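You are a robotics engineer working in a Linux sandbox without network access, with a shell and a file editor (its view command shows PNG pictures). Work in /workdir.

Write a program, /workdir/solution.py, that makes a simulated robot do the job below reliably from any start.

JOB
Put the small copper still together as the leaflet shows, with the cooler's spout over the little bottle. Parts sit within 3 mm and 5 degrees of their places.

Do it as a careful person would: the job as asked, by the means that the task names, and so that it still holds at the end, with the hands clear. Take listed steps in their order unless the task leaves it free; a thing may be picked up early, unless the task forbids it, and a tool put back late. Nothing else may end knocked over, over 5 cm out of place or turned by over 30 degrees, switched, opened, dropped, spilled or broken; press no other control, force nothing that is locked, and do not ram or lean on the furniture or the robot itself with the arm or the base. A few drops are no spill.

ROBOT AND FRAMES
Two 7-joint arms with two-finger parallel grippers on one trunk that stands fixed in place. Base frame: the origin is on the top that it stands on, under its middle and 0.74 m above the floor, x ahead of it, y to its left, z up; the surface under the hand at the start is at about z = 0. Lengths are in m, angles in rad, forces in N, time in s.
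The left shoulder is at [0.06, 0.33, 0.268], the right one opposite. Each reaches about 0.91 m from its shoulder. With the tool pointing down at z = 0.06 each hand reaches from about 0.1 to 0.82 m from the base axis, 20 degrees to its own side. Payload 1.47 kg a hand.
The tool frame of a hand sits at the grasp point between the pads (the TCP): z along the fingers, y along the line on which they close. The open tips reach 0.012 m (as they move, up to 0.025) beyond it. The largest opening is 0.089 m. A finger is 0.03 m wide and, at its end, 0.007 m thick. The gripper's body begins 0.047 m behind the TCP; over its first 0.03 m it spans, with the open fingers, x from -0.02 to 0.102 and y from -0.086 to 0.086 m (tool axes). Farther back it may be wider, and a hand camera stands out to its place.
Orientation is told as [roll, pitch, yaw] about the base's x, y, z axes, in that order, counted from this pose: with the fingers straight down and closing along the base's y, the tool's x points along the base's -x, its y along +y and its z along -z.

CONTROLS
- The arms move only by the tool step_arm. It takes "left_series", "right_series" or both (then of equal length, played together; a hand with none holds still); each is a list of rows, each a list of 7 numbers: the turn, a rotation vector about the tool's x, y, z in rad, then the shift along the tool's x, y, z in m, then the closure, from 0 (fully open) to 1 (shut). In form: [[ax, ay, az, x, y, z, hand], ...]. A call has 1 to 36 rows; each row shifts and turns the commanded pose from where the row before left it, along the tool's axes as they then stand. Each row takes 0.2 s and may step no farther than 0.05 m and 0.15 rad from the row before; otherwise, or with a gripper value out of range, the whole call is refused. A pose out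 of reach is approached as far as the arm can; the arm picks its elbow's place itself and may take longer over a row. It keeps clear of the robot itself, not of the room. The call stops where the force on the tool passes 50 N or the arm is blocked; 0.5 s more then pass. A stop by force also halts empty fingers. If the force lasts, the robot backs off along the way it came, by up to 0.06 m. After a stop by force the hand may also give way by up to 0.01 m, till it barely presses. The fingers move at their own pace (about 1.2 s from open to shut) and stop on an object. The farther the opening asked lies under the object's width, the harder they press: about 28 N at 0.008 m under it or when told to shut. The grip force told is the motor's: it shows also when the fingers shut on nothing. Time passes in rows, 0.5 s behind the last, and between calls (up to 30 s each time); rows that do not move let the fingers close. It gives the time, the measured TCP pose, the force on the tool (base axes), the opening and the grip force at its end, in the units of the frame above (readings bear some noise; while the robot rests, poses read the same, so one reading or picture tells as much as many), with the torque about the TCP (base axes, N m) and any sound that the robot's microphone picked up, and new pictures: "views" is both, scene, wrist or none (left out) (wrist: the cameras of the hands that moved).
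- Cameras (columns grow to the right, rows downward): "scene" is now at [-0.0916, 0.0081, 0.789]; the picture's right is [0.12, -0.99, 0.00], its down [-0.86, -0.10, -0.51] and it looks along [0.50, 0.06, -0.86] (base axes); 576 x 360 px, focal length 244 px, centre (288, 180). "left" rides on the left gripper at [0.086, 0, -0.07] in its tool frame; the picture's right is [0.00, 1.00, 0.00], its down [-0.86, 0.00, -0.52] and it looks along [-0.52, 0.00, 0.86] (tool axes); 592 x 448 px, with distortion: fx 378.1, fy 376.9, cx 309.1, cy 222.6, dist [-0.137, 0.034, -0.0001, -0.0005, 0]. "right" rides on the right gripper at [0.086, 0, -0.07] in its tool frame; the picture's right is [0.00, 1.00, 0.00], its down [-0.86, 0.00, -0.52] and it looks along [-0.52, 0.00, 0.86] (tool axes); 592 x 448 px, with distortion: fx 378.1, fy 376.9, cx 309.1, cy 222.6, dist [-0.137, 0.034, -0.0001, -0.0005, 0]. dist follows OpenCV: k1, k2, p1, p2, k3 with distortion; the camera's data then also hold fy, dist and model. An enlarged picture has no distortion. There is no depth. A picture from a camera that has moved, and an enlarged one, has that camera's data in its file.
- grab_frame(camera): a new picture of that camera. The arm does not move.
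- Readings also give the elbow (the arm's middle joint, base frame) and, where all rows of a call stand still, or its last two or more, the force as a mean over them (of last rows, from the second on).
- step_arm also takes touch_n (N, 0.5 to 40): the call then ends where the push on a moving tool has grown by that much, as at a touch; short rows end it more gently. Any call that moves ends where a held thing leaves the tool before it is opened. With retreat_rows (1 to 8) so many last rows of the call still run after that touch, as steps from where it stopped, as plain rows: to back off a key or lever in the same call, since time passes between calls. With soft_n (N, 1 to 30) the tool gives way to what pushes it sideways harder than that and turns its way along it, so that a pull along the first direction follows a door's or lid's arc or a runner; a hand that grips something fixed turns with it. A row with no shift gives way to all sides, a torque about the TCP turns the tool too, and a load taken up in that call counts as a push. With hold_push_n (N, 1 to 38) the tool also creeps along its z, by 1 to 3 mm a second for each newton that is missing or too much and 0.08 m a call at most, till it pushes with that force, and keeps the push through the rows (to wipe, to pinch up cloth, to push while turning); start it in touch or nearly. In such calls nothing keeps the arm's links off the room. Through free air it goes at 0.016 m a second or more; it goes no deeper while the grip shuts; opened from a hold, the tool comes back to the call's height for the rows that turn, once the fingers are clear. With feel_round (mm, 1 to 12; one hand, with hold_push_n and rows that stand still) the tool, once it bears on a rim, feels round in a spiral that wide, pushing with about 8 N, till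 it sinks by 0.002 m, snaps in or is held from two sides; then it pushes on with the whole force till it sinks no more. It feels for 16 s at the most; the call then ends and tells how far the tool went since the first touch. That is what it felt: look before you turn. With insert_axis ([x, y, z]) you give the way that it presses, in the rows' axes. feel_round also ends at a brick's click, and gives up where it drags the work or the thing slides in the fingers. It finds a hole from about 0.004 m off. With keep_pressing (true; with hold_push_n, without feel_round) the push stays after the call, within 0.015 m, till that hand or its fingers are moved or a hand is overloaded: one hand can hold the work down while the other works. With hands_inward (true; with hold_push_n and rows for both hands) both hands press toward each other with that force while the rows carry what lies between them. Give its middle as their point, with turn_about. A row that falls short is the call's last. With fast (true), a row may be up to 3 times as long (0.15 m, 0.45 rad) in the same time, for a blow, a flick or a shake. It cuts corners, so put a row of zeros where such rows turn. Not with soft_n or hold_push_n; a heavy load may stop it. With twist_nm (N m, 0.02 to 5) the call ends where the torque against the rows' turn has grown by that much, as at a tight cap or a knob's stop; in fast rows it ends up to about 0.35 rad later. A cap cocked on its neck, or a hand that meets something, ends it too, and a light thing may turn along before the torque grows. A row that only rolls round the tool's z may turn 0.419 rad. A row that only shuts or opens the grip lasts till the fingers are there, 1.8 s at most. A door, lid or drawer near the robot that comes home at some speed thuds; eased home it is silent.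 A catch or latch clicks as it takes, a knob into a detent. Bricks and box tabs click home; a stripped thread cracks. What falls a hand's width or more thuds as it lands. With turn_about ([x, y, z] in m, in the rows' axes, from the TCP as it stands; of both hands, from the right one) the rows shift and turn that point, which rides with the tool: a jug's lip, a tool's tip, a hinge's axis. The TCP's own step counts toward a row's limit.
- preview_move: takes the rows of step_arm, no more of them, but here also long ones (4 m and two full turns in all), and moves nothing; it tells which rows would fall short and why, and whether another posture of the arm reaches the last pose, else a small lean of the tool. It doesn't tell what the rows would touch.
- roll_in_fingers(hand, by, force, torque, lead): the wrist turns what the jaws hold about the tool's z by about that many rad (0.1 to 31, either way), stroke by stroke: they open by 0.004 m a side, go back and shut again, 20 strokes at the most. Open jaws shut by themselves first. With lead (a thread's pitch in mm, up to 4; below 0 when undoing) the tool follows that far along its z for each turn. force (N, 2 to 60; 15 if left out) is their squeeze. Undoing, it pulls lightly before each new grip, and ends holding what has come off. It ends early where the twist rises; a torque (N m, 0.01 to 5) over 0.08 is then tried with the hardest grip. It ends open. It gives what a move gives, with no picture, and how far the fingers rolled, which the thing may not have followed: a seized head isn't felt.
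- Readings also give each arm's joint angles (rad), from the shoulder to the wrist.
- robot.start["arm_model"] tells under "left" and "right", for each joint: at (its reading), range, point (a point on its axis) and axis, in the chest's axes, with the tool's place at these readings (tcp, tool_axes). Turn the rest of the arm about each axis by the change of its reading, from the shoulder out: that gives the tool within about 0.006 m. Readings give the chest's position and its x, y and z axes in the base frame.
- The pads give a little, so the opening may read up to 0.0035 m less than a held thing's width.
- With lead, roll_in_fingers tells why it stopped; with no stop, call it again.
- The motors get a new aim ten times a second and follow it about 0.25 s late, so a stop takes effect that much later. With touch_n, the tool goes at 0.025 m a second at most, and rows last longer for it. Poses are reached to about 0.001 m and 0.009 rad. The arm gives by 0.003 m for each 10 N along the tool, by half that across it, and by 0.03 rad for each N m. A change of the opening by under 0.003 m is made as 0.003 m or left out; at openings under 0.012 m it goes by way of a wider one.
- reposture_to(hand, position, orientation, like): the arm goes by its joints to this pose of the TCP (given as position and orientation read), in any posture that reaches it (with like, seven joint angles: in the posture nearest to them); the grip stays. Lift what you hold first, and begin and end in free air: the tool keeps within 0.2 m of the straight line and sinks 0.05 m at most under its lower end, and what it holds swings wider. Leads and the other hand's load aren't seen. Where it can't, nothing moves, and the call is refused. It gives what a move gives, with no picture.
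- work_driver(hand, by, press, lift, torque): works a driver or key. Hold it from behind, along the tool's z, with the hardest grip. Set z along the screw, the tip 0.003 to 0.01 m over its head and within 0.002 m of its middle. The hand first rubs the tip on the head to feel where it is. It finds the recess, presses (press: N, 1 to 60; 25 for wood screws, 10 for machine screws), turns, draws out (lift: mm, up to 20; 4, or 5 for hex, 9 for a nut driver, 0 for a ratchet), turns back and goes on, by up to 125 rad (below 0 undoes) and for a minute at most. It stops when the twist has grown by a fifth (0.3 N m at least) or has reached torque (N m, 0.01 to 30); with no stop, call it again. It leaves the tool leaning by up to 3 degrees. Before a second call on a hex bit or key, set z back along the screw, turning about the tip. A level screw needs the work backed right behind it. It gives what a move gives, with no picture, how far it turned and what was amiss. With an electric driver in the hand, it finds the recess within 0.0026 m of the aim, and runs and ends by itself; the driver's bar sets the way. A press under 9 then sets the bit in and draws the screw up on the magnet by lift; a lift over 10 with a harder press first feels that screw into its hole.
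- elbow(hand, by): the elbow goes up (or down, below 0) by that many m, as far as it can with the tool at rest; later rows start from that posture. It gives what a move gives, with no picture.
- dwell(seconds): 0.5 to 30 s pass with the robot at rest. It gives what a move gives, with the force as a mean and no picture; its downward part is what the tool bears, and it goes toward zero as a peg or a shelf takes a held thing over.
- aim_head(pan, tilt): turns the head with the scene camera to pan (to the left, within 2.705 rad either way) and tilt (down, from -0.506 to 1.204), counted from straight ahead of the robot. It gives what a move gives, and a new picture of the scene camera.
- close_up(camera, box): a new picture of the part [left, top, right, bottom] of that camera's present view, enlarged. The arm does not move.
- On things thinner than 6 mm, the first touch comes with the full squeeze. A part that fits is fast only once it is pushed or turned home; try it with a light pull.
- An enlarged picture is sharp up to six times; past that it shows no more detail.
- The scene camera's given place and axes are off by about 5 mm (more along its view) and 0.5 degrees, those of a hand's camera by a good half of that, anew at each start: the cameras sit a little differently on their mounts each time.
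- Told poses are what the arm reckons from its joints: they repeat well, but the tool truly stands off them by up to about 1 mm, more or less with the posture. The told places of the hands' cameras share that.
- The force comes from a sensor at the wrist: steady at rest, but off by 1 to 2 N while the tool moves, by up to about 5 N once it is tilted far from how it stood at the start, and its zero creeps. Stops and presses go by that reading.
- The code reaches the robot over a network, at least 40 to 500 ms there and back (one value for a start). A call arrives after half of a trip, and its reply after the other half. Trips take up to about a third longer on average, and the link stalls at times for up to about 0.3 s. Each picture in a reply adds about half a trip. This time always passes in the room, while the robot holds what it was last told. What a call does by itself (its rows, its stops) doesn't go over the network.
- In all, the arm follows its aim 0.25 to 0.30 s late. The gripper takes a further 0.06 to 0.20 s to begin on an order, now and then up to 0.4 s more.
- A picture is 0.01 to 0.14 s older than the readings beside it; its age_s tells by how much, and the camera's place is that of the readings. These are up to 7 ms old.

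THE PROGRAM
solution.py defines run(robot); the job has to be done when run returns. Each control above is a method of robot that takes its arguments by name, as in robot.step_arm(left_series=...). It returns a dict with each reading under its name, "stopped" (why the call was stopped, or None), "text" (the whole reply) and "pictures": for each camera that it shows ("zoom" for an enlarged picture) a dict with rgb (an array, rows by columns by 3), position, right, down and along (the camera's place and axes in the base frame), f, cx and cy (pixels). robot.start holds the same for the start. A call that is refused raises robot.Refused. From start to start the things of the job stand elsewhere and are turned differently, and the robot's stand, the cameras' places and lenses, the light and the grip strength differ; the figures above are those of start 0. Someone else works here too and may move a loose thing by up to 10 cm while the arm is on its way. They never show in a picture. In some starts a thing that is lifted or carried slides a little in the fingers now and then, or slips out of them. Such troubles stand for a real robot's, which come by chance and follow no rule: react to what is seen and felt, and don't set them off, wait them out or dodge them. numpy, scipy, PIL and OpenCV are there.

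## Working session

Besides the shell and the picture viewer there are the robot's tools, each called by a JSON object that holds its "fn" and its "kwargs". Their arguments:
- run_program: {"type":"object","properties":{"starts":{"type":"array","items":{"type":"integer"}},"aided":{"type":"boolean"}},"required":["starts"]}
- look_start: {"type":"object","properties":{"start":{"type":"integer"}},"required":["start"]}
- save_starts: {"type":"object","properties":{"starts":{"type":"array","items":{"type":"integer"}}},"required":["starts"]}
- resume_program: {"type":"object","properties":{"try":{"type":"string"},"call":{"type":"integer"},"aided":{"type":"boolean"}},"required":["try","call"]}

Start 0 reads:
t: 0.0
left_position: [0.4153, 0.2043, 0.2711]
left_orientation: [0.0, 0.0, -0.002]
left_wrist_force: [0.0, 0.0, 0.0]
left_torque: [0.0, 0.0, 0.0]
left_grip_width: 0.0889
left_finger_force: 0.0
left_joint angles: [0.661, -0.354, -0.281, 2.255, -0.101, 1.229, -2.712]
left_elbow: [0.026, 0.375, 0.56]
right_position: [0.4331, -0.1629, 0.2654]
right_orientation: [0.0, 0.0, 0.0]
right_wrist_force: [0.0, 0.0, 0.0]
right_torque: [0.0, 0.0, 0.0]
right_grip_width: 0.0889
right_finger_force: 0.0
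right_joint angles: [1.449, -0.386, -0.899, 2.159, -0.316, 1.244, -2.45]
right_elbow: [0.0909, -0.4141, 0.5519]
chest position: [-0.0, -0.0, 0.2682]
chest axes: [[1.0, -0.0004, 0.0], [0.0004, 1.0, 0.0], [0.0, 0.0, 1.0]]
head pan, tilt: [0.117, 1.04]
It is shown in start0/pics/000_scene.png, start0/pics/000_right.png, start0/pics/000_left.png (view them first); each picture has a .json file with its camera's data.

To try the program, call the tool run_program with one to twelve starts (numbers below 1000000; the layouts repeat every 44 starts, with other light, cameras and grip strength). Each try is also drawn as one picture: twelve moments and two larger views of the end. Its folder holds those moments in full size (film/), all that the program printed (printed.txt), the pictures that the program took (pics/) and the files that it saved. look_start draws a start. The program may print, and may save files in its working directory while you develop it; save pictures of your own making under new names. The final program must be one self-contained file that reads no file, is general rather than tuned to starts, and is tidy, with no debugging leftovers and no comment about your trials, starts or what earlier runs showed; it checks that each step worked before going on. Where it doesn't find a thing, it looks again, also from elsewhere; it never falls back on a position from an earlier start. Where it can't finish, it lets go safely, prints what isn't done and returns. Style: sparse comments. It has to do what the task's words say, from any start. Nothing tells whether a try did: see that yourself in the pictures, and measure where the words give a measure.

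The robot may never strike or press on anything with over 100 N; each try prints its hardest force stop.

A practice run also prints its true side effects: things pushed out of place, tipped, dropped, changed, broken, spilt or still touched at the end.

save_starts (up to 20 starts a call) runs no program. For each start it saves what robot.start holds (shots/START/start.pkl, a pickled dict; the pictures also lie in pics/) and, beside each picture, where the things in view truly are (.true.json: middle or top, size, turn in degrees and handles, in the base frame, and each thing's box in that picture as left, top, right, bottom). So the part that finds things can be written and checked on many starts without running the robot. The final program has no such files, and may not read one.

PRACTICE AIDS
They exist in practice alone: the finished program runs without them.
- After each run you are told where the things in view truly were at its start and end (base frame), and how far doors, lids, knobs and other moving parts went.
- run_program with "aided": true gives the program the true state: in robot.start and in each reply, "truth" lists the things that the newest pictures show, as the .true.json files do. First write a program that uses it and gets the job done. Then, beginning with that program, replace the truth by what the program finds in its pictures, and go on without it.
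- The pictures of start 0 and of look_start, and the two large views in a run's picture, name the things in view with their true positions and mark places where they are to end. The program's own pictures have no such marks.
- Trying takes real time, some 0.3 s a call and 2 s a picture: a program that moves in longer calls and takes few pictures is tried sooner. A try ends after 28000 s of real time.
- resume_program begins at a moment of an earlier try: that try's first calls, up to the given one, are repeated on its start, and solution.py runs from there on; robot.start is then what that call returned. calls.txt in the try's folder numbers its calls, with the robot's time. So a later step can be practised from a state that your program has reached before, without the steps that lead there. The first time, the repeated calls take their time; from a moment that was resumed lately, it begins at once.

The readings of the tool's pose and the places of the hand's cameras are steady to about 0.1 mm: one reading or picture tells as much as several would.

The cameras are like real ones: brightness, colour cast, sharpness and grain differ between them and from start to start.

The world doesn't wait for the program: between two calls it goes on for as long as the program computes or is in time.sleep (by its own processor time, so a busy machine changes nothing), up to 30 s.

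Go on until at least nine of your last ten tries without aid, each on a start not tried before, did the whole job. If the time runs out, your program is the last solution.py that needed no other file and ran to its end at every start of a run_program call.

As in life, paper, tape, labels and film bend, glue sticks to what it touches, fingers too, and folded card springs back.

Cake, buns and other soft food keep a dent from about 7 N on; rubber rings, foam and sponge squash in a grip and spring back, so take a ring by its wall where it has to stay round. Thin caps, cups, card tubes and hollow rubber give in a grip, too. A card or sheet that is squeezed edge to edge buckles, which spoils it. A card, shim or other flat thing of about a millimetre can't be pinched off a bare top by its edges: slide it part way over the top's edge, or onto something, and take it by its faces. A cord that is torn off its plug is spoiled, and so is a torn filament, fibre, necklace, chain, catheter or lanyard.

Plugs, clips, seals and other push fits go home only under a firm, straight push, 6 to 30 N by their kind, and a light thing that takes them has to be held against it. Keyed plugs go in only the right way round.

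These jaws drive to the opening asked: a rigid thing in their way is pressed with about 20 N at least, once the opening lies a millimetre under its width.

```bash
cd /workdir && ls -laR . | head -50 && cat start0/pics/*.json && nproc && free -g && python3 -c "import sys,numpy,scipy,cv2;print(sys.version,numpy.__version__,scipy.__version__,cv2.__version__)"; pip list 2>/dev/null
```

```text
.:
total 16
drwxr-xr-x  4 agent agent 4096 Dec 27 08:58 .
drwxr-xr-x 22 root  root  4096 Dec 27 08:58 ..
drwxr-xr-x  2 agent agent 4096 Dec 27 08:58 pics
drwxr-xr-x  3 agent agent 4096 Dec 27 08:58 start0

./pics:
total 8
drwxr-xr-x 2 agent agent 4096 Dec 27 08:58 .
drwxr-xr-x 4 agent agent 4096 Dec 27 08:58 ..

./start0:
total 12
drwxr-xr-x 3 agent agent 4096 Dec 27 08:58 .
drwxr-xr-x 4 agent agent 4096 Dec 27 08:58 ..
drwxr-xr-x 2 agent agent 4096 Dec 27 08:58 pics

./start0/pics:
total 1000
drwxr-xr-x 2 agent agent   4096 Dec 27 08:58 .
drwxr-xr-x 3 agent agent   4096 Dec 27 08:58 ..
-rw-r--r-- 1 agent agent    273 Jan  1  1970 000_left.json
-rw-r--r-- 1 agent agent 335308 Jan  1  1970 000_left.png
-rw-r--r-- 1 agent agent    274 Jan  1  1970 000_right.json
-rw-r--r-- 1 agent agent 323074 Jan  1  1970 000_right.png
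-rw-r--r-- 1 agent agent    197 Jan  1  1970 000_scene.json
-rw-r--r-- 1 agent agent 343131 Jan  1  1970 000_scene.png
{"position": [0.3287, 0.2042, 0.3416], "right": [0.0011, 1.0, -0.0005], "down": [0.8561, -0.0007, 0.5168], "along": [0.5168, -0.001, -0.8561], "f": 378.1, "cx": 309.1, "cy": 222.6, "fy": 376.9, "dist": [-0.137, 0.034, -0.0001, -0.0005, 0], "model": "radial", "age_s": 0.03}{"position": [0.3475, -0.1633, 0.3348], "right": [0.0007, 1.0, 0.0001], "down": [0.8561, -0.0007, 0.5168], "along": [0.5168, -0.0003, -0.8561], "f": 378.1, "cx": 309.1, "cy": 222.6, "fy": 376.9, "dist": [-0.137, 0.034, -0.0001, -0.0005, 0], "model": "radial", "age_s": 0.03}{"position": [-0.0916, 0.0081, 0.789], "right": [0.117, -0.9931, 0.0], "down": [-0.8566, -0.1009, -0.5059], "along": [0.5025, 0.0592, -0.8626], "f": 244.1, "cx": 288.0, "cy": 180.0, "age_s": 0.044}2
               total        used        free      shared  buff/cache   available
Mem:               3           0           3           0           0           3
Swap:              0           0           0
3.13.15 (main, Aug  5 2026, 12:25:43) [GCC 15.3.0] 2.3.5 1.16.1 4.12.0
```

View /workdir/start0/pics/000_scene.png

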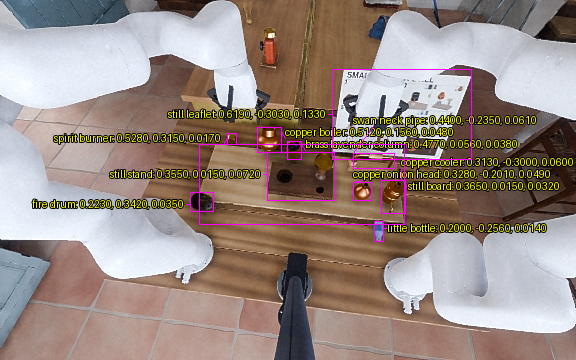

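View /workdir/start0/pics/000_right.png

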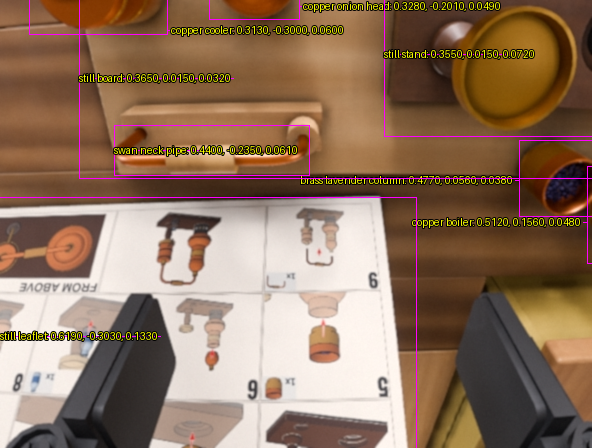

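View /workdir/start0/pics/000_left.png

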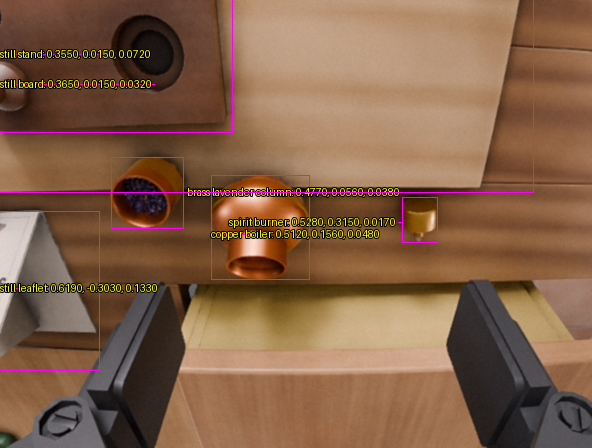

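{"fn": "save_starts", "kwargs": {"starts": [0,1,2,3,4,5,6,7,8,9,10,11,12,13,14,15,16,17,18,19]}}

```text
shots/0: start.pkl, pics/000_scene.true.json, pics/000_right.true.json, pics/000_left.true.json
shots/1: start.pkl, pics/000_scene.true.json, pics/000_right.true.json, pics/000_left.true.json
shots/2: start.pkl, pics/000_scene.true.json, pics/000_right.true.json, pics/000_left.true.json
shots/3: start.pkl, pics/000_scene.true.json, pics/000_right.true.json, pics/000_left.true.json
shots/4: start.pkl, pics/000_scene.true.json, pics/000_right.true.json, pics/000_left.true.json
shots/5: start.pkl, pics/000_scene.true.json, pics/000_right.true.json, pics/000_left.true.json
shots/6: start.pkl, pics/000_scene.true.json, pics/000_right.true.json, pics/000_left.true.json
shots/7: start.pkl, pics/000_scene.true.json, pics/000_right.true.json, pics/000_left.true.json
shots/8: start.pkl, pics/000_scene.true.json, pics/000_right.true.json, pics/000_left.true.json
shots/9: start.pkl, pics/000_scene.true.json, pics/000_right.true.json, pics/000_left.true.json
shots/10: start.pkl, pics/000_scene.true.json, pics/000_right.true.json, pics/000_left.true.json
shots/11: start.pkl, pics/000_scene.true.json, pics/000_right.true.json, pics/000_left.true.json
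shots/12: start.pkl, pics/000_scene.true.json, pics/000_right.true.json, pics/000_left.true.json
shots/13: start.pkl, pics/000_scene.true.json, pics/000_right.true.json, pics/000_left.true.json
shots/14: start.pkl, pics/000_scene.true.json, pics/000_right.true.json, pics/000_left.true.json
shots/15: start.pkl, pics/000_scene.true.json, pics/000_right.true.json, pics/000_left.true.json
shots/16: start.pkl, pics/000_scene.true.json, pics/000_right.true.json, pics/000_left.true.json
shots/17: start.pkl, pics/000_scene.true.json, pics/000_right.true.json, pics/000_left.true.json
shots/18: start.pkl, pics/000_scene.true.json, pics/000_right.true.json, pics/000_left.true.json
shots/19: start.pkl, pics/000_scene.true.json, pics/000_right.true.json, pics/000_left.true.json
```

{"fn": "look_start", "kwargs": {"start": 1}}

```text
t: 0.0
left_position: [0.4716, 0.14, 0.2708]
left_orientation: [0.0, -0.002, 0.0]
left_wrist_force: [0.0, 0.0, 0.0]
left_torque: [0.0, 0.0, 0.0]
left_grip_width: 0.0887
left_finger_force: 0.1
left_joint angles: [0.403, -0.08, 0.028, 2.005, 0.002, 1.215, -2.71]
left_elbow: [0.0858, 0.3173, 0.5639]
right_position: [0.4039, -0.2253, 0.332]
right_orientation: [0.0, 0.0, 0.0]
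right_wrist_force: [0.0, 0.0, 0.0]
right_torque: [0.0, 0.0, 0.0]
right_grip_width: 0.0887
right_finger_force: 0.1
right_joint angles: [1.349, -0.632, -0.766, 2.115, -0.422, 1.517, -2.428]
right_elbow: [0.064, -0.4772, 0.527]
chest position: [-0.0001, -0.0, 0.268]
chest axes: [[1.0, -0.0004, 0.0], [0.0004, 1.0, 0.0], [0.0, 0.0, 1.0]]
head pan, tilt: [-0.031, 1.087]
pictures: runs/002_start1/pics/000_scene.png, runs/002_start1/pics/000_right.png, runs/002_start1/pics/000_left.png
```

```bash
cd /workdir && ls shots/0/pics && cat shots/0/pics/000_scene.true.json && python3 -c "
import pickle
d=pickle.load(open('shots/0/start.pkl','rb'))
for k,v in d.items():
    if k=='pictures':
        for c,p in v.items(): print(c,{a:(b.shape if a=='rgb' else b) for a,b in p.items()})
    else: print(k,repr(v))
"
```

```text
000_left.json
000_left.png
000_left.true.json
000_right.json
000_right.png
000_right.true.json
000_scene.json
000_scene.png
000_scene.true.json
{"time_s": 0.0, "things": [{"name": "spirit burner", "centre": [0.528, 0.315, 0.017], "size": [0.035, 0.035, 0.043], "yaw": 97.0, "tilt": 90, "foot_top_z": [-0.003, 0.038], "box": [227, 133, 236, 144]}, {"name": "fire drum", "centre": [0.223, 0.342, 0.035], "size": [0.058, 0.057, 0.055], "yaw": 36.0, "tilt": 20, "foot_top_z": [-0.004, 0.075], "box": [190, 192, 213, 211]}, {"name": "copper boiler", "centre": [0.512, 0.156, 0.048], "size": [0.09, 0.09, 0.084], "yaw": -85.0, "tilt": 29, "foot_top_z": [-0.013, 0.109], "box": [257, 127, 281, 152]}, {"name": "brass lavender column", "centre": [0.477, 0.056, 0.038], "size": [0.053, 0.053, 0.052], "yaw": 112.0, "tilt": 0, "foot_top_z": [0.012, 0.064], "box": [287, 141, 301, 159]}, {"name": "copper onion head", "centre": [0.328, -0.201, 0.049], "size": [0.058, 0.058, 0.074], "yaw":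 138.0, "tilt": 0, "foot_top_z": [0.012, 0.086], "box": [353, 182, 371, 200]}, {"name": "little bottle", "centre": [0.2, -0.256, 0.014], "size": [0.028, 0.027, 0.06], "yaw": 87.0, "tilt": 90, "foot_top_z": [-0.002, 0.03], "box": [374, 221, 383, 241]}, {"name": "copper cooler", "centre": [0.313, -0.3, 0.06], "size": [0.055, 0.09, 0.096], "yaw": -90.0, "tilt": 0, "foot_top_z": [0.012, 0.108], "box": [381, 180, 405, 213]}, {"name": "swan neck pipe", "centre": [0.44, -0.235, 0.061], "size": [0.144, 0.018, 0.098], "yaw": -90.0, "tilt": 0, "foot_top_z": [0.011, 0.11], "box": [353, 153, 394, 168]}, {"name": "still leaflet", "centre": [0.619, -0.303, 0.133], "size": [0.42, 0.193, 0.265], "yaw": -88.0, "tilt": 0, "foot_top_z": [0.0, 0.265], "box": [332, 69, 471, 159]}, {"name": "still stand", "centre": [0.355, 0.015, 0.072], "size": [0.23, 0.124, 0.12], "yaw": -90.0, "tilt": 0, "foot_top_z": [0.012, 0.132], "box": [267, 152, 334, 200]}, {"name": "still board", "centre": [0.365, 0.015, 0.032], "size": [0.72, 0.25, 0.064], "yaw": -90.0, "tilt": 0, "foot_top_z": [0.0, 0.064], "box": [199, 144, 404, 224]}]}stopped None
text 't: 0.0\nleft_position: [0.4153, 0.2043, 0.2711]\nleft_orientation: [0.0, 0.0, -0.002]\nleft_wrist_force: [0.0, 0.0, 0.0]\nleft_torque: [0.0, 0.0, 0.0]\nleft_grip_width: 0.0889\nleft_finger_force: 0.0\nleft_joint angles: [0.661, -0.354, -0.281, 2.255, -0.101, 1.229, -2.712]\nleft_elbow: [0.026, 0.375, 0.56]\nright_position: [0.4331, -0.1629, 0.2654]\nright_orientation: [0.0, 0.0, 0.0]\nright_wrist_force: [0.0, 0.0, 0.0]\nright_torque: [0.0, 0.0, 0.0]\nright_grip_width: 0.0889\nright_finger_force: 0.0\nright_joint angles: [1.449, -0.386, -0.899, 2.159, -0.316, 1.244, -2.45]\nright_elbow: [0.0909, -0.4141, 0.5519]\nchest position: [-0.0, -0.0, 0.2682]\nchest axes: [[1.0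, -0.0004, 0.0], [0.0004, 1.0, 0.0], [0.0, 0.0, 1.0]]\nhead pan, tilt: [0.117, 1.04]'
t 0.0
left_position [0.4153, 0.2043, 0.2711]
left_orientation [0.0, 0.0, -0.002]
left_wrist_force [0.0, 0.0, 0.0]
left_torque [0.0, 0.0, 0.0]
left_grip_width 0.0889
left_finger_force 0.0
left_joint angles [0.661, -0.354, -0.281, 2.255, -0.101, 1.229, -2.712]
left_elbow [0.026, 0.375, 0.56]
right_position [0.4331, -0.1629, 0.2654]
right_orientation [0.0, 0.0, 0.0]
right_wrist_force [0.0, 0.0, 0.0]
right_torque [0.0, 0.0, 0.0]
right_grip_width 0.0889
right_finger_force 0.0
right_joint angles [1.449, -0.386, -0.899, 2.159, -0.316, 1.244, -2.45]
right_elbow [0.0909, -0.4141, 0.5519]
chest position [-0.0, -0.0, 0.2682]
chest axes [[1.0, -0.0004, 0.0], [0.0004, 1.0, 0.0], [0.0, 0.0, 1.0]]
head pan, tilt [0.117, 1.04]
scene {'position': array([-0.0916,  0.0081,  0.789 ]), 'right': array([ 0.117 , -0.9931,  0.    ]), 'down': array([-0.8566, -0.1009, -0.5059]), 'along': array([ 0.5025,  0.0592, -0.8626]), 'f': 244.1, 'cx': 288.0, 'cy': 180.0, 'age_s': 0.044, 'rgb': (360, 576, 3)}
right {'position': array([ 0.3475, -0.1633,  0.3348]), 'right': array([7.e-04, 1.e+00, 1.e-04]), 'down': array([ 8.561e-01, -7.000e-04,  5.168e-01]), 'along': array([ 5.168e-01, -3.000e-04, -8.561e-01]), 'f': 378.1, 'cx': 309.1, 'cy': 222.6, 'fy': 376.9, 'dist': array([-1.37e-01,  3.40e-02, -1.00e-04, -5.00e-04,  0.00e+00]), 'model': 'radial', 'age_s': 0.03, 'rgb': (448, 592, 3)}
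left {'position': array([0.3287, 0.2042, 0.3416]), 'right': array([ 1.1e-03,  1.0e+00, -5.0e-04]), 'down': array([ 8.561e-01, -7.000e-04,  5.168e-01]), 'along': array([ 0.5168, -0.001 , -0.8561]), 'f': 378.1, 'cx': 309.1, 'cy': 222.6, 'fy': 376.9, 'dist': array([-1.37e-01,  3.40e-02, -1.00e-04, -5.00e-04,  0.00e+00]), 'model': 'radial', 'age_s': 0.03, 'rgb': (448, 592, 3)}
arm_model {'left': {'at': [0.66061, -0.3536, -0.28047, 2.25531, -0.10158, 1.22854, -2.71154], 'range': [[-3.05433, 3.05433], [-2.02458, 2.05949], [-3.05433, 3.05433], [-0.05236, 3.15905], [-3.05433, 3.05433], [-1.65806, 3.10669], [-3.05433, 3.05433]], 'point': [[0.06, 0.33, 0.0], [0.06, 0.33, 0.0], [-0.0201, 0.3923, 0.2749], [0.0262, 0.3747, 0.2924], [0.3461, 0.2363, 0.2501], [0.3461, 0.2363, 0.2501], [0.4152, 0.2045, 0.1532]], 'axis': [[0.0, 0.0, -1.0], [0.6136, 0.7896, 0.0], [0.2735, -0.2125, -0.9381], [0.3846, 0.9181, -0.0959], [-0.8559, 0.3935, 0.3354], [0.4176, 0.9086, -0.0003], [-0.0002, 0.0004, 1.0]], 'slides': [False, False, False, False, False, False, False], 'tcp': [0.4152, 0.2044, 0.0034], 'tool_axes': [[-1.0, 0.0007, -0.0002], [0.0007, 1.0, -0.0004], [0.0002, -0.0004, -1.0]]}, 'right': {'at': [1.44793, -0.38589, -0.89867, 2.1595, -0.31608, 1.24529, -2.45044], 'range': [[-3.05433, 3.05433], [-2.02458, 2.05949], [-3.05433, 3.05433], [-0.05236, 3.15905], [-3.05433, 3.05433], [-1.65806, 3.10669], [-3.05433, 3.05433]], 'point': [[0.06, -0.33, 0.0], [0.06, -0.33, 0.0], [0.0465, -0.4394, 0.2715], [0.091, -0.4144, 0.2838], [0.3746, -0.2112, 0.2441], [0.3746, -0.2112, 0.2441], [0.4332, -0.1628, 0.1472]], 'axis': [[0.0, 0.0, 1.0], [-0.9925, 0.1226, 0.0], [-0.0461, -0.3735, 0.9265], [-0.5291, 0.7958, 0.2945], [0.7303, 0.6037, -0.3196], [-0.6372, 0.7707, 0.0], [0.0002, 0.0002, -1.0]], 'slides': [False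, False, False, False, False, False, False], 'tcp': [0.4332, -0.1627, -0.0026], 'tool_axes': [[-1.0, 0.0003, -0.0002], [0.0003, 1.0, 0.0002], [0.0002, 0.0002, -1.0]]}}
```

View /workdir/runs/002_start1/pics/000_scene.png

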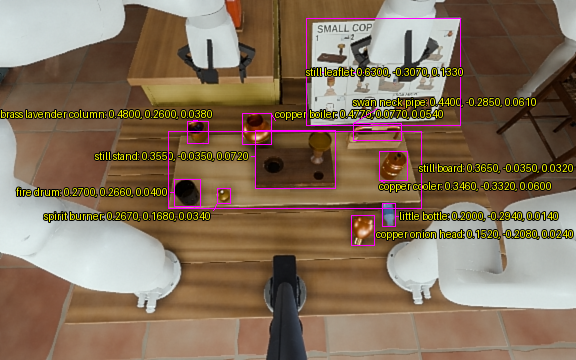

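{"fn": "save_starts", "kwargs": {"starts": [20,21,22,23,24,25,26,27,28,29,30,31,32,33,34,35,36,37,38,39]}}

```text
shots/20: start.pkl, pics/000_scene.true.json, pics/000_right.true.json, pics/000_left.true.json
shots/21: start.pkl, pics/000_scene.true.json, pics/000_right.true.json, pics/000_left.true.json
shots/22: start.pkl, pics/000_scene.true.json, pics/000_right.true.json, pics/000_left.true.json
shots/23: start.pkl, pics/000_scene.true.json, pics/000_right.true.json, pics/000_left.true.json
shots/24: start.pkl, pics/000_scene.true.json, pics/000_right.true.json, pics/000_left.true.json
shots/25: start.pkl, pics/000_scene.true.json, pics/000_right.true.json, pics/000_left.true.json
shots/26: start.pkl, pics/000_scene.true.json, pics/000_right.true.json, pics/000_left.true.json
shots/27: start.pkl, pics/000_scene.true.json, pics/000_right.true.json, pics/000_left.true.json
shots/28: start.pkl, pics/000_scene.true.json, pics/000_right.true.json, pics/000_left.true.json
shots/29: start.pkl, pics/000_scene.true.json, pics/000_right.true.json, pics/000_left.true.json
shots/30: start.pkl, pics/000_scene.true.json, pics/000_right.true.json, pics/000_left.true.json
shots/31: start.pkl, pics/000_scene.true.json, pics/000_right.true.json, pics/000_left.true.json
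shots/32: start.pkl, pics/000_scene.true.json, pics/000_right.true.json, pics/000_left.true.json
shots/33: start.pkl, pics/000_scene.true.json, pics/000_right.true.json, pics/000_left.true.json
shots/34: start.pkl, pics/000_scene.true.json, pics/000_right.true.json, pics/000_left.true.json
shots/35: start.pkl, pics/000_scene.true.json, pics/000_right.true.json, pics/000_left.true.json
shots/36: start.pkl, pics/000_scene.true.json, pics/000_right.true.json, pics/000_left.true.json
shots/37: start.pkl, pics/000_scene.true.json, pics/000_right.true.json, pics/000_left.true.json
shots/38: start.pkl, pics/000_scene.true.json, pics/000_right.true.json, pics/000_left.true.json
shots/39: start.pkl, pics/000_scene.true.json, pics/000_right.true.json, pics/000_left.true.json
```

```bash
cd /workdir && cat > tab.py <<'E'
import json,glob,os,sys
from collections import defaultdict
T=defaultdict(list)
for s in sorted(int(x) for x in os.listdir('shots')):
    d={}
    for c in ['scene','left','right']:
        for t in json.load(open(f'shots/{s}/pics/000_{c}.true.json'))['things']:
            d.setdefault(t['name'],t)
    for n,t in d.items(): T[n].append((s,t))
for n,l in T.items():
    print(n, l[0][1]['size'])
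    for s,t in l: print('  ',s,t['centre'],t['yaw'],t['tilt'],t['foot_top_z'][0], t['size'] if t['size']!=l[0][1]['size'] else '', {k:v for k,v in t.items() if k not in('name','centre','size','yaw','tilt','foot_top_z','box')} or '')
E
python3 tab.py
```

```text
spirit burner [0.035, 0.035, 0.043]
   0 [0.528, 0.315, 0.017] 97.0 90 -0.003  
   1 [0.267, 0.168, 0.034] 146.0 0 0.012  
   2 [0.3, 0.281, 0.034] -62.0 0 0.012  
   3 [0.46, 0.138, 0.034] -31.0 0 0.012  
   4 [0.22, 0.236, 0.034] 57.0 0 0.012  
   5 [0.205, 0.15, 0.034] -2.0 0 0.012  
   6 [0.394, 0.273, 0.034] 105.0 0 0.012  
   7 [0.256, 0.255, 0.034] 113.0 0 0.012  
   8 [0.251, -0.105, 0.034] -169.0 0 0.012  
   9 [0.225, 0.255, 0.034] 73.0 0 0.012  
   10 [0.321, 0.303, 0.034] 24.0 0 0.012  
   11 [0.477, 0.157, 0.034] 110.0 0 0.012  
   12 [0.265, 0.321, 0.034] -173.0 0 0.012  
   13 [0.278, 0.301, 0.034] -99.0 0 0.012  
   14 [0.25, 0.275, 0.034] 44.0 0 0.012  
   15 [0.344, 0.256, 0.034] -126.0 0 0.012  
   16 [0.415, 0.097, 0.034] -64.0 0 0.012  
   17 [0.277, 0.277, 0.034] 102.0 0 0.012  
   18 [0.319, 0.37, 0.034] -96.0 0 0.012  
   19 [0.172, 0.243, 0.026] 145.0 29 -0.004  
   20 [0.198, 0.085, 0.034] -127.0 0 0.012  
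   21 [0.254, 0.122, 0.034] -42.0 0 0.012  
   22 [0.246, 0.143, 0.034] -144.0 0 0.012  
   23 [0.21, 0.267, 0.034] 34.0 0 0.012  
   24 [0.207, 0.247, 0.017] -90.0 90 -0.007  
   25 [0.334, 0.297, 0.034] 8.0 0 0.012  
   26 [0.246, -0.001, 0.034] 109.0 0 0.012  
   27 [0.469, 0.206, 0.034] -149.0 0 0.012  
   28 [0.25, 0.156, 0.034] -31.0 0 0.012  
   29 [0.254, 0.079, 0.034] 159.0 0 0.012  
   30 [0.257, -0.036, 0.034] -116.0 0 0.012  
   31 [0.383, 0.309, 0.034] -159.0 0 0.012  
   32 [0.25, 0.311, 0.034] -10.0 0 0.012  
   34 [0.336, 0.235, 0.034] -163.0 0 0.012  
   35 [0.255, 0.088, 0.034] 169.0 0 0.012  
   36 [0.202, 0.061, 0.034] -107.0 0 0.012  
   37 [0.322, 0.43, 0.034] 100.0 0 0.012  
   38 [0.458, 0.211, 0.026] -166.0 29 -0.002  
   39 [0.28, 0.409, 0.034] 156.0 0 0.012  
fire drum [0.058, 0.057, 0.055]
   0 [0.223, 0.342, 0.035] 36.0 20 -0.004  
   1 [0.27, 0.266, 0.04] -84.0 0 0.012  
   2 [0.206, 0.387, 0.034] -160.0 18 -0.001  
   3 [0.292, 0.439, 0.036] 2.0 23 -0.001  
   4 [0.208, 0.347, 0.04] 35.0 0 0.012  
   5 [0.214, 0.327, 0.04] 64.0 0 0.012  
   6 [0.27, 0.429, 0.04] 40.0 0 0.012  
   7 [0.193, 0.359, 0.028] -114.0 0 0.0  
   8 [0.16, 0.376, 0.028] 84.0 0 0.0  
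   9 [0.231, 0.449, 0.034] -106.0 16 -0.002  
   10 [0.202, 0.265, 0.028] -1.0 0 0.0  
   11 [0.227, 0.375, 0.036] -165.0 25 -0.003  
   13 [0.224, 0.381, 0.035] -122.0 20 -0.004  
   14 [0.179, 0.419, 0.034] -20.0 16 -0.002  
   15 [0.211, 0.392, 0.033] 2.0 14 -0.001  
   16 [0.195, 0.371, 0.035] -54.0 19 -0.001  
   17 [0.157, 0.242, 0.028] -65.0 0 0.0  
   19 [0.225, 0.438, 0.036] 21.0 25 -0.004  
   20 [0.215, 0.445, 0.035] 3.0 18 -0.001  
   21 [0.225, 0.316, 0.036] -48.0 21 -0.005  
   22 [0.249, 0.282, 0.04] 12.0 0 0.012  
   23 [0.205, 0.375, 0.04] 119.0 0 0.012  
   24 [0.306, 0.441, 0.04] -26.0 0 0.012  
   25 [0.199, 0.322, 0.028] 108.0 0 0.0  
   26 [0.292, 0.303, 0.04] 151.0 0 0.012  
   27 [0.241, 0.438, 0.04] -93.0 0 0.012  
   28 [0.261, 0.454, 0.04] 85.0 0 0.012  
   29 [0.262, 0.301, 0.04] -109.0 0 0.012  
   30 [0.225, 0.307, 0.036] -125.0 22 -0.005  
   31 [0.216, 0.269, 0.034] 86.0 16 -0.001  
   32 [0.255, 0.411, 0.04] -73.0 0 0.012  
   33 [0.248, 0.506, 0.04] -135.0 0 0.012  
   34 [0.254, 0.349, 0.04] 119.0 0 0.012  
   35 [0.252, 0.318, 0.04] -179.0 0 0.012  
   36 [0.199, 0.302, 0.04] 79.0 0 0.012  
   38 [0.201, 0.392, 0.034] -80.0 15 -0.001  
copper boiler [0.09, 0.09, 0.084]
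   0 [0.512, 0.156, 0.048] -85.0 29 -0.013  
   1 [0.477, 0.077, 0.054] 91.0 0 0.012  
   2 [0.463, 0.204, 0.048] 177.0 24 -0.01  
   3 [0.448, 0.256, 0.054] 165.0 0 0.012  
   4 [0.37, 0.205, 0.054] -90.0 0 0.012  
   5 [0.343, 0.268, 0.054] 5.0 0 0.012  
   6 [0.513, 0.279, 0.048] -82.0 31 -0.015  
   7 [0.463, 0.289, 0.054] 88.0 0 0.012  
   8 [0.354, 0.283, 0.054] 100.0 0 0.012  
   9 [0.464, 0.259, 0.048] 39.0 21 -0.014  
   10 [0.454, 0.228, 0.054] -140.0 0 0.012  
   11 [0.467, 0.264, 0.054] 39.0 0 0.012  
   12 [0.405, 0.313, 0.054] 69.0 0 0.012  
   13 [0.399, 0.308, 0.054] -107.0 0 0.012  
   14 [0.463, 0.206, 0.048] -10.0 25 -0.012  
   15 [0.514, 0.216, 0.048] -59.0 21 -0.014  
   16 [0.391, 0.281, 0.054] 37.0 0 0.012  
   17 [0.342, 0.155, 0.054] 170.0 0 0.012  
   18 [0.437, 0.365, 0.054] 26.0 0 0.012  
   19 [0.36, 0.266, 0.054] -73.0 0 0.012  
   20 [0.462, 0.26, 0.048] -61.0 26 -0.017  
   21 [0.445, 0.229, 0.054] -134.0 0 0.012  
   22 [0.489, 0.175, 0.054] 93.0 0 0.012  
   23 [0.363, 0.27, 0.054] 156.0 0 0.012  
   24 [0.512, 0.267, 0.048] 58.0 26 -0.017  
   25 [0.42, 0.255, 0.054] -90.0 0 0.012  
   26 [0.348, 0.176, 0.054] -161.0 0 0.012  
   27 [0.474, 0.3, 0.054] 91.0 0 0.012  
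   28 [0.42, 0.305, 0.054] -90.0 0 0.012  
   29 [0.489, 0.172, 0.054] 119.0 0 0.012  
   30 [0.417, 0.304, 0.054] -108.0 0 0.012  
   31 [0.485, 0.278, 0.054] -120.0 0 0.012  
   32 [0.514, 0.375, 0.048] 162.0 21 -0.012  
   33 [0.336, 0.402, 0.054] -95.0 0 0.012  
   34 [0.477, 0.212, 0.054] 67.0 0 0.012  
   35 [0.42, 0.255, 0.054] -90.0 0 0.012  
   36 [0.37, 0.205, 0.054] -90.0 0 0.012  
   37 [0.435, 0.449, 0.054] 60.0 0 0.012  
   38 [0.245, 0.202, 0.054] -156.0 0 0.012  
   39 [0.462, 0.291, 0.048] -138.0 25 -0.017  
brass lavender column [0.053, 0.053, 0.052]
   0 [0.477, 0.056, 0.038] 112.0 0 0.012  
   1 [0.48, 0.26, 0.038] 145.0 0 0.012  
   2 [0.255, 0.189, 0.038] 9.0 0 0.012  
   3 [0.223, 0.275, 0.033] 3.0 26 -0.003  
   4 [0.349, 0.3, 0.038] 68.0 0 0.012  
   5 [0.457, 0.368, 0.033] -94.0 26 -0.003  
   6 [0.242, 0.286, 0.038] -43.0 0 0.012  
   7 [0.455, 0.398, 0.038] -176.0 0 0.012  
   8 [0.327, 0.384, 0.038] -115.0 0 0.012  
   9 [0.42, 0.393, 0.038] -147.0 0 0.012  
   10 [0.44, 0.347, 0.038] -95.0 0 0.012  
   11 [0.43, 0.397, 0.038] -90.0 0 0.012  
   12 [0.409, 0.447, 0.038] 36.0 0 0.012  
   13 [0.476, 0.417, 0.038] -27.0 0 0.012  
   14 [0.348, 0.378, 0.038] -23.0 0 0.012  
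   15 [0.429, 0.387, 0.038] -63.0 0 0.012  
   16 [0.249, 0.197, 0.038] 148.0 0 0.012  
   17 [0.427, 0.262, 0.038] 42.0 0 0.012  
   18 [0.228, 0.335, 0.038] 147.0 0 0.012  
   19 [0.394, 0.395, 0.038] -10.0 0 0.012  
   20 [0.33, 0.318, 0.038] 87.0 0 0.012  
   21 [0.467, 0.348, 0.038] 155.0 0 0.012  
   22 [0.425, 0.315, 0.038] -90.0 0 0.012  
   23 [0.428, 0.373, 0.038] 174.0 0 0.012  
   24 [0.394, 0.406, 0.038] 65.0 0 0.012  
   25 [0.549, 0.382, 0.026] -99.0 89 -0.011  
   26 [0.245, 0.074, 0.038] -6.0 0 0.012  
   27 [0.275, 0.287, 0.038] -47.0 0 0.012  
   28 [0.445, 0.444, 0.038] 60.0 0 0.012  
   29 [0.275, 0.19, 0.038] 45.0 0 0.012  
   30 [0.475, 0.083, 0.038] -107.0 0 0.012  
   31 [0.471, 0.066, 0.038] -69.0 0 0.012  
   32 [0.394, 0.4, 0.038] -156.0 0 0.012  
   33 [0.458, 0.479, 0.033] 126.0 25 -0.007  
   34 [0.476, 0.334, 0.038] -72.0 0 0.012  
   35 [0.327, 0.281, 0.038] 80.0 0 0.012  
   36 [0.436, 0.3, 0.038] -107.0 0 0.012  
   37 [0.325, 0.335, 0.038] -157.0 0 0.012  
   38 [0.349, 0.349, 0.038] -104.0 0 0.012  
   39 [0.497, 0.43, 0.026] -85.0 89 -0.011  
copper onion head [0.058, 0.058, 0.074]
   0 [0.328, -0.201, 0.049] 138.0 0 0.012  
   1 [0.152, -0.208, 0.024] 64.0 115 -0.022  
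   2 [0.103, 0.008, 0.024] 86.0 114 -0.024  
   3 [0.266, -0.113, 0.049] 41.0 0 0.012  
   4 [0.099, -0.024, 0.024] 31.0 114 -0.024  
   5 [0.23, -0.118, 0.049] -15.0 0 0.012  
   6 [0.268, -0.065, 0.049] 97.0 0 0.012  
   7 [0.263, -0.042, 0.049] -90.0 0 0.012  
   8 [0.431, 0.102, 0.049] -121.0 0 0.012  
   9 [0.255, -0.105, 0.049] -90.0 0 0.012  
   10 [0.305, -0.155, 0.049] -90.0 0 0.012  
   11 [0.247, -0.104, 0.049] 113.0 0 0.012  
   12 [0.28, -0.076, 0.049] -163.0 0 0.012  
   13 [0.241, -0.004, 0.049] 101.0 0 0.012  
   14 [0.428, 0.105, 0.049] 76.0 0 0.012  
   15 [0.154, -0.018, 0.024] -81.0 114 -0.024  
   16 [0.099, -0.061, 0.024] 142.0 114 -0.024  
   17 [0.207, -0.205, 0.049] 137.0 0 0.012  
   18 [0.095, 0.105, 0.024] 86.0 114 -0.024  
   19 [0.112, -0.002, 0.028] -85.0 90 -0.013  
   20 [0.199, -0.119, 0.049] -173.0 0 0.012  
   21 [0.167, -0.083, 0.028] 90.0 90 -0.013  
   22 [0.146, -0.15, 0.024] -143.0 114 -0.024  
   23 [0.255, -0.105, 0.049] -90.0 0 0.012  
   24 [0.305, -0.055, 0.049] -90.0 0 0.012  
   25 [0.292, -0.104, 0.049] -93.0 0 0.012  
   26 [0.156, -0.211, 0.028] 92.0 90 -0.007  
   27 [0.155, -0.019, 0.024] -58.0 115 -0.025  
   28 [0.147, 0.054, 0.024] -31.0 114 -0.024  
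   29 [0.273, -0.216, 0.049] 12.0 0 0.012  
   30 [0.305, -0.155, 0.049] -90.0 0 0.012  
   31 [0.251, -0.151, 0.049] -75.0 0 0.012  
   32 [0.244, 0.102, 0.049] -85.0 0 0.012  
   33 [0.117, 0.109, 0.029] 93.0 90 -0.007  
   34 [0.323, -0.287, 0.049] -178.0 0 0.012  
   35 [0.305, -0.105, 0.049] -90.0 0 0.012  
   36 [0.238, -0.164, 0.049] -1.0 0 0.012  
   37 [0.246, 0.271, 0.049] -92.0 0 0.012  
   38 [0.255, -0.155, 0.049] -90.0 0 0.012  
   39 [0.255, -0.055, 0.049] -90.0 0 0.012  
little bottle [0.028, 0.027, 0.06]
   0 [0.2, -0.256, 0.014] 87.0 90 -0.002  
   1 [0.2, -0.294, 0.014] 88.0 90 -0.005  
   2 [0.142, -0.208, 0.03] 72.0 0 0.0  
   3 [0.29, -0.18, 0.042] -90.0 0 0.012  
   4 [0.168, -0.263, 0.03] -75.0 0 0.0  
   5 [0.176, -0.223, 0.03] -70.0 0 0.0  
   6 [0.195, -0.097, 0.03] 112.0 0 0.0  
   7 [0.212, -0.184, 0.03] 90.0 0 0.0  
   8 [0.168, -0.177, 0.03] -109.0 0 0.0  
   9 [0.21, -0.187, 0.042] 14.0 0 0.012  
   10 [0.192, -0.29, 0.014] 90.0 90 -0.003  
   11 [0.197, -0.235, 0.014] 83.0 90 -0.005  
   12 [0.17, -0.121, 0.03] -20.0 0 0.0  
   13 [0.219, -0.112, 0.03] -25.0 0 0.0  
   14 [0.171, -0.222, 0.03] -55.0 0 0.0  
   15 [0.193, -0.193, 0.03] -32.0 0 0.0  
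   16 [0.258, -0.222, 0.042] 25.0 0 0.012  
   17 [0.261, -0.281, 0.042] -139.0 0 0.012  
   18 [0.158, -0.101, 0.03] -67.0 0 0.0  
   19 [0.164, -0.191, 0.03] 141.0 0 0.0  
   20 [0.162, -0.191, 0.03] 101.0 0 0.0  
   21 [0.186, -0.206, 0.014] 90.0 90 -0.005  
   22 [0.26, -0.225, 0.042] 82.0 0 0.012  
   23 [0.172, -0.185, 0.03] -111.0 0 0.0  
   24 [0.29, -0.13, 0.042] -90.0 0 0.012  
   25 [0.225, -0.14, 0.03] -105.0 0 0.0  
   26 [0.271, -0.281, 0.042] 105.0 0 0.012  
   27 [0.242, -0.092, 0.042] -72.0 0 0.012  
   28 [0.194, -0.149, 0.03] -62.0 0 0.0  
   29 [0.278, -0.287, 0.042] -58.0 0 0.012  
   30 [0.268, -0.232, 0.042] -90.0 0 0.012  
   31 [0.197, -0.225, 0.014] -92.0 90 -0.003  
   32 [0.294, -0.098, 0.042] -84.0 0 0.012  
   33 [0.27, -0.082, 0.042] -52.0 0 0.012  
   34 [0.193, -0.21, 0.014] 90.0 90 -0.005  
   35 [0.197, -0.187, 0.03] 109.0 0 0.0  
   36 [0.205, -0.242, 0.042] -171.0 0 0.012  
   37 [0.193, -0.053, 0.014] 90.0 90 -0.006  
   38 [0.156, -0.263, 0.014] 90.0 90 0.0  
   39 [0.144, -0.157, 0.03] 147.0 0 0.0  
copper cooler [0.055, 0.09, 0.096]
   0 [0.313, -0.3, 0.06] -90.0 0 0.012  
   1 [0.346, -0.332, 0.06] 40.0 0 0.012  
   2 [0.263, -0.3, 0.06] -90.0 0 0.012  
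   3 [0.313, -0.25, 0.06] -90.0 0 0.012  
   4 [0.263, -0.3, 0.06] -90.0 0 0.012  
   5 [0.263, -0.25, 0.06] -90.0 0 0.012  
   6 [0.313, -0.2, 0.06] -90.0 0 0.012  
   7 [0.313, -0.2, 0.06] -90.0 0 0.012  
   8 [0.263, -0.25, 0.06] -90.0 0 0.012  
   9 [0.263, -0.25, 0.06] -90.0 0 0.012  
   10 [0.313, -0.3, 0.06] -90.0 0 0.012  
   11 [0.313, -0.25, 0.06] -90.0 0 0.012  
   12 [0.263, -0.2, 0.06] -90.0 0 0.012  
   13 [0.313, -0.2, 0.06] -90.0 0 0.012  
   14 [0.263, -0.25, 0.06] -90.0 0 0.012  
   15 [0.313, -0.25, 0.06] -90.0 0 0.012  
   16 [0.263, -0.3, 0.06] -90.0 0 0.012  
   17 [0.263, -0.35, 0.06] -90.0 0 0.012  
   18 [0.263, -0.15, 0.06] -90.0 0 0.012  
   19 [0.263, -0.25, 0.06] -90.0 0 0.012  
   20 [0.263, -0.25, 0.06] -90.0 0 0.012  
   21 [0.313, -0.3, 0.06] -90.0 0 0.012  
   22 [0.346, -0.17, 0.06] 30.0 0 0.012  
   23 [0.263, -0.25, 0.06] -90.0 0 0.012  
   24 [0.313, -0.2, 0.06] -90.0 0 0.012  
   25 [0.313, -0.25, 0.06] -90.0 0 0.012  
   26 [0.313, -0.35, 0.06] -90.0 0 0.012  
   27 [0.305, -0.221, 0.06] -67.0 0 0.012  
   28 [0.313, -0.2, 0.06] -90.0 0 0.012  
   29 [0.313, -0.35, 0.06] -90.0 0 0.012  
   30 [0.313, -0.3, 0.06] -90.0 0 0.012  
   31 [0.313, -0.3, 0.06] -90.0 0 0.012  
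   32 [0.314, -0.211, 0.06] -107.0 0 0.012  
   33 [0.263, -0.15, 0.06] -90.0 0 0.012  
   34 [0.166, -0.008, 0.024] -95.0 90 -0.012  
   35 [0.313, -0.25, 0.06] -90.0 0 0.012  
   36 [0.295, -0.251, 0.06] 116.0 0 0.012  
   37 [0.313, -0.15, 0.06] -90.0 0 0.012  
   38 [0.124, -0.142, 0.024] -86.0 90 -0.012  
   39 [0.254, -0.146, 0.06] -99.0 0 0.012  
swan neck pipe [0.144, 0.018, 0.098]
   0 [0.44, -0.235, 0.061] -90.0 0 0.011  
   1 [0.44, -0.285, 0.061] -90.0 0 0.011  
   2 [0.39, -0.235, 0.061] -90.0 0 0.011  
   3 [0.44, -0.185, 0.061] -90.0 0 0.011  
   4 [0.39, -0.235, 0.061] -90.0 0 0.011  
   5 [0.39, -0.185, 0.061] -90.0 0 0.011  
   6 [0.44, -0.135, 0.061] -90.0 0 0.011  
   7 [0.44, -0.135, 0.061] -90.0 0 0.011  
   8 [0.39, -0.185, 0.061] -90.0 0 0.011  
   9 [0.39, -0.185, 0.061] -90.0 0 0.011  
   10 [0.44, -0.235, 0.061] -90.0 0 0.011  
   11 [0.44, -0.185, 0.061] -90.0 0 0.011  
   12 [0.39, -0.135, 0.061] -90.0 0 0.011  
   13 [0.44, -0.135, 0.061] -90.0 0 0.011  
   14 [0.39, -0.185, 0.061] -90.0 0 0.011  
   15 [0.44, -0.185, 0.061] -90.0 0 0.011  
   16 [0.39, -0.235, 0.061] -90.0 0 0.011  
   17 [0.39, -0.285, 0.061] -90.0 0 0.011  
   18 [0.39, -0.085, 0.061] -90.0 0 0.011  
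   19 [0.39, -0.185, 0.061] -90.0 0 0.011  
   20 [0.39, -0.185, 0.061] -90.0 0 0.011  
   21 [0.44, -0.235, 0.061] -90.0 0 0.011  
   22 [0.44, -0.235, 0.061] -90.0 0 0.011  
   23 [0.39, -0.185, 0.061] -90.0 0 0.011  
   24 [0.44, -0.135, 0.061] -90.0 0 0.011  
   25 [0.44, -0.185, 0.061] -90.0 0 0.011  
   26 [0.44, -0.285, 0.061] -90.0 0 0.011  
   27 [0.44, -0.135, 0.061] -90.0 0 0.011  
   28 [0.44, -0.135, 0.061] -90.0 0 0.011  
   29 [0.44, -0.285, 0.061] -90.0 0 0.011  
   30 [0.44, -0.235, 0.061] -90.0 0 0.011  
   31 [0.44, -0.235, 0.061] -90.0 0 0.011  
   32 [0.44, -0.135, 0.061] -90.0 0 0.011  
   33 [0.39, -0.085, 0.061] -90.0 0 0.011  
   34 [0.44, -0.235, 0.061] -90.0 0 0.011  
   35 [0.44, -0.185, 0.061] -90.0 0 0.011  
   36 [0.39, -0.235, 0.061] -90.0 0 0.011  
   37 [0.44, -0.085, 0.061] -90.0 0 0.011  
   38 [0.39, -0.235, 0.061] -90.0 0 0.011  
   39 [0.39, -0.135, 0.061] -90.0 0 0.011  
still leaflet [0.42, 0.193, 0.265]
   0 [0.619, -0.303, 0.133] -88.0 0 0.0  
   1 [0.63, -0.307, 0.133] -88.0 0 0.0  
   2 [0.564, -0.267, 0.133] -90.0 0 0.0  
   3 [0.624, -0.24, 0.133] -87.0 0 0.0  
   4 [0.571, -0.273, 0.133] -86.0 0 0.0  
   5 [0.582, -0.213, 0.133] -89.0 0 0.0  
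   6 [0.632, -0.124, 0.133] -89.0 0 0.0  
   7 [0.611, -0.108, 0.133] -90.0 0 0.0  
   8 [0.576, -0.201, 0.133] -89.0 0 0.0  
   9 [0.57, -0.152, 0.133] -89.0 0 0.0  
   10 [0.615, -0.285, 0.133] -90.0 0 0.0  
   11 [0.613, -0.254, 0.133] -92.0 0 0.0  
   12 [0.564, -0.148, 0.133] -90.0 0 0.0  
   13 [0.624, -0.184, 0.133] -87.0 0 0.0  
   14 [0.578, -0.259, 0.133] -89.0 0 0.0  
   15 [0.609, -0.232, 0.133] -92.0 0 0.0  
   16 [0.566, -0.285, 0.133] -89.0 0 0.0  
   17 [0.57, -0.302, 0.133] -86.0 0 0.0  
   18 [0.559, -0.125, 0.133] -90.0 0 0.0  
   19 [0.569, -0.16, 0.133] -94.0 0 0.0  
   20 [0.575, -0.266, 0.133] -88.0 0 0.0  
   21 [0.607, -0.256, 0.133] -91.0 0 0.0  
   22 [0.62, -0.278, 0.133] -87.0 0 0.0  
   23 [0.566, -0.246, 0.133] -92.0 0 0.0  
   24 [0.608, -0.196, 0.133] -89.0 0 0.0  
   25 [0.633, -0.196, 0.133] -89.0 0 0.0  
   26 [0.618, -0.303, 0.133] -91.0 0 0.0  
   27 [0.632, -0.156, 0.133] -89.0 0 0.0  
   28 [0.623, -0.126, 0.133] -92.0 0 0.0  
   30 [0.632, -0.296, 0.133] -91.0 0 0.0  
   31 [0.614, -0.3, 0.133] -92.0 0 0.0  
   32 [0.621, -0.181, 0.133] -92.0 0 0.0  
   33 [0.567, -0.082, 0.133] -89.0 0 0.0  
   34 [0.612, -0.319, 0.133] -90.0 0 0.0  
   35 [0.61, -0.173, 0.133] -91.0 0 0.0  
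   36 [0.578, -0.271, 0.133] -91.0 0 0.0  
   37 [0.622, -0.166, 0.133] -89.0 0 0.0  
   38 [0.575, -0.265, 0.133] -87.0 0 0.0  
   39 [0.572, -0.154, 0.133] -90.0 0 0.0  
still stand [0.23, 0.124, 0.12]
   0 [0.355, 0.015, 0.072] -90.0 0 0.012  
   1 [0.355, -0.035, 0.072] -90.0 0 0.012  
   2 [0.305, 0.015, 0.072] -90.0 0 0.012  
   3 [0.355, 0.065, 0.072] -90.0 0 0.012  
   4 [0.305, 0.015, 0.072] -90.0 0 0.012  
   5 [0.305, 0.065, 0.072] -90.0 0 0.012  
   6 [0.355, 0.115, 0.072] -90.0 0 0.012  
   7 [0.355, 0.115, 0.072] -90.0 0 0.012  
   8 [0.305, 0.065, 0.072] -90.0 0 0.012  
   9 [0.305, 0.065, 0.072] -90.0 0 0.012  
   10 [0.355, 0.015, 0.072] -90.0 0 0.012  
   11 [0.355, 0.065, 0.072] -90.0 0 0.012  
   12 [0.305, 0.115, 0.072] -90.0 0 0.012  
   13 [0.355, 0.115, 0.072] -90.0 0 0.012  
   14 [0.305, 0.065, 0.072] -90.0 0 0.012  
   15 [0.355, 0.065, 0.072] -90.0 0 0.012  
   16 [0.305, 0.015, 0.072] -90.0 0 0.012  
   17 [0.305, -0.035, 0.072] -90.0 0 0.012  
   18 [0.305, 0.165, 0.072] -90.0 0 0.012  
   19 [0.305, 0.065, 0.072] -90.0 0 0.012  
   20 [0.305, 0.065, 0.072] -90.0 0 0.012  
   21 [0.355, 0.015, 0.072] -90.0 0 0.012  
   22 [0.355, 0.015, 0.072] -90.0 0 0.012  
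   23 [0.305, 0.065, 0.072] -90.0 0 0.012  
   24 [0.355, 0.115, 0.072] -90.0 0 0.012  
   25 [0.355, 0.065, 0.072] -90.0 0 0.012  
   26 [0.355, -0.035, 0.072] -90.0 0 0.012  
   27 [0.355, 0.115, 0.072] -90.0 0 0.012  
   28 [0.355, 0.115, 0.072] -90.0 0 0.012  
   29 [0.355, -0.035, 0.072] -90.0 0 0.012  
   30 [0.355, 0.015, 0.072] -90.0 0 0.012  
   31 [0.355, 0.015, 0.072] -90.0 0 0.012  
   32 [0.355, 0.115, 0.072] -90.0 0 0.012  
   33 [0.305, 0.165, 0.072] -90.0 0 0.012  
   34 [0.355, 0.015, 0.072] -90.0 0 0.012  
   35 [0.355, 0.065, 0.072] -90.0 0 0.012  
   36 [0.305, 0.015, 0.072] -90.0 0 0.012  
   37 [0.355, 0.165, 0.072] -90.0 0 0.012  
   38 [0.305, 0.015, 0.072] -90.0 0 0.012  
   39 [0.305, 0.115, 0.072] -90.0 0 0.012  
still board [0.72, 0.25, 0.064]
   0 [0.365, 0.015, 0.032] -90.0 0 0.0  
   1 [0.365, -0.035, 0.032] -90.0 0 0.0  
   2 [0.315, 0.015, 0.032] -90.0 0 0.0  
   3 [0.365, 0.065, 0.032] -90.0 0 0.0  
   4 [0.315, 0.015, 0.032] -90.0 0 0.0  
   5 [0.315, 0.065, 0.032] -90.0 0 0.0  
   6 [0.365, 0.115, 0.032] -90.0 0 0.0  
   7 [0.365, 0.115, 0.032] -90.0 0 0.0  
   8 [0.315, 0.065, 0.032] -90.0 0 0.0  
   9 [0.315, 0.065, 0.032] -90.0 0 0.0  
   10 [0.365, 0.015, 0.032] -90.0 0 0.0  
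   11 [0.365, 0.065, 0.032] -90.0 0 0.0  
   12 [0.315, 0.115, 0.032] -90.0 0 0.0  
   13 [0.365, 0.115, 0.032] -90.0 0 0.0  
   14 [0.315, 0.065, 0.032] -90.0 0 0.0  
   15 [0.365, 0.065, 0.032] -90.0 0 0.0  
   16 [0.315, 0.015, 0.032] -90.0 0 0.0  
   17 [0.315, -0.035, 0.032] -90.0 0 0.0  
   18 [0.315, 0.165, 0.032] -90.0 0 0.0  
   19 [0.315, 0.065, 0.032] -90.0 0 0.0  
   20 [0.315, 0.065, 0.032] -90.0 0 0.0  
   21 [0.365, 0.015, 0.032] -90.0 0 0.0  
   22 [0.365, 0.015, 0.032] -90.0 0 0.0  
   23 [0.315, 0.065, 0.032] -90.0 0 0.0  
   24 [0.365, 0.115, 0.032] -90.0 0 0.0  
   25 [0.365, 0.065, 0.032] -90.0 0 0.0  
   26 [0.365, -0.035, 0.032] -90.0 0 0.0  
   27 [0.365, 0.115, 0.032] -90.0 0 0.0  
   28 [0.365, 0.115, 0.032] -90.0 0 0.0  
   29 [0.365, -0.035, 0.032] -90.0 0 0.0  
   30 [0.365, 0.015, 0.032] -90.0 0 0.0  
   31 [0.365, 0.015, 0.032] -90.0 0 0.0  
   32 [0.365, 0.115, 0.032] -90.0 0 0.0  
   33 [0.315, 0.165, 0.032] -90.0 0 0.0  
   34 [0.365, 0.015, 0.032] -90.0 0 0.0  
   35 [0.365, 0.065, 0.032] -90.0 0 0.0  
   36 [0.315, 0.015, 0.032] -90.0 0 0.0  
   37 [0.365, 0.165, 0.032] -90.0 0 0.0  
   38 [0.315, 0.015, 0.032] -90.0 0 0.0  
   39 [0.315, 0.115, 0.032] -90.0 0 0.0  Traceback (most recent call last):
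  File "/workdir/tab.py", line 11, in <module>
    print(n, l[0][1]['size'])
             ~~~~~~~^^^^^^^^
KeyError: 'size'
```

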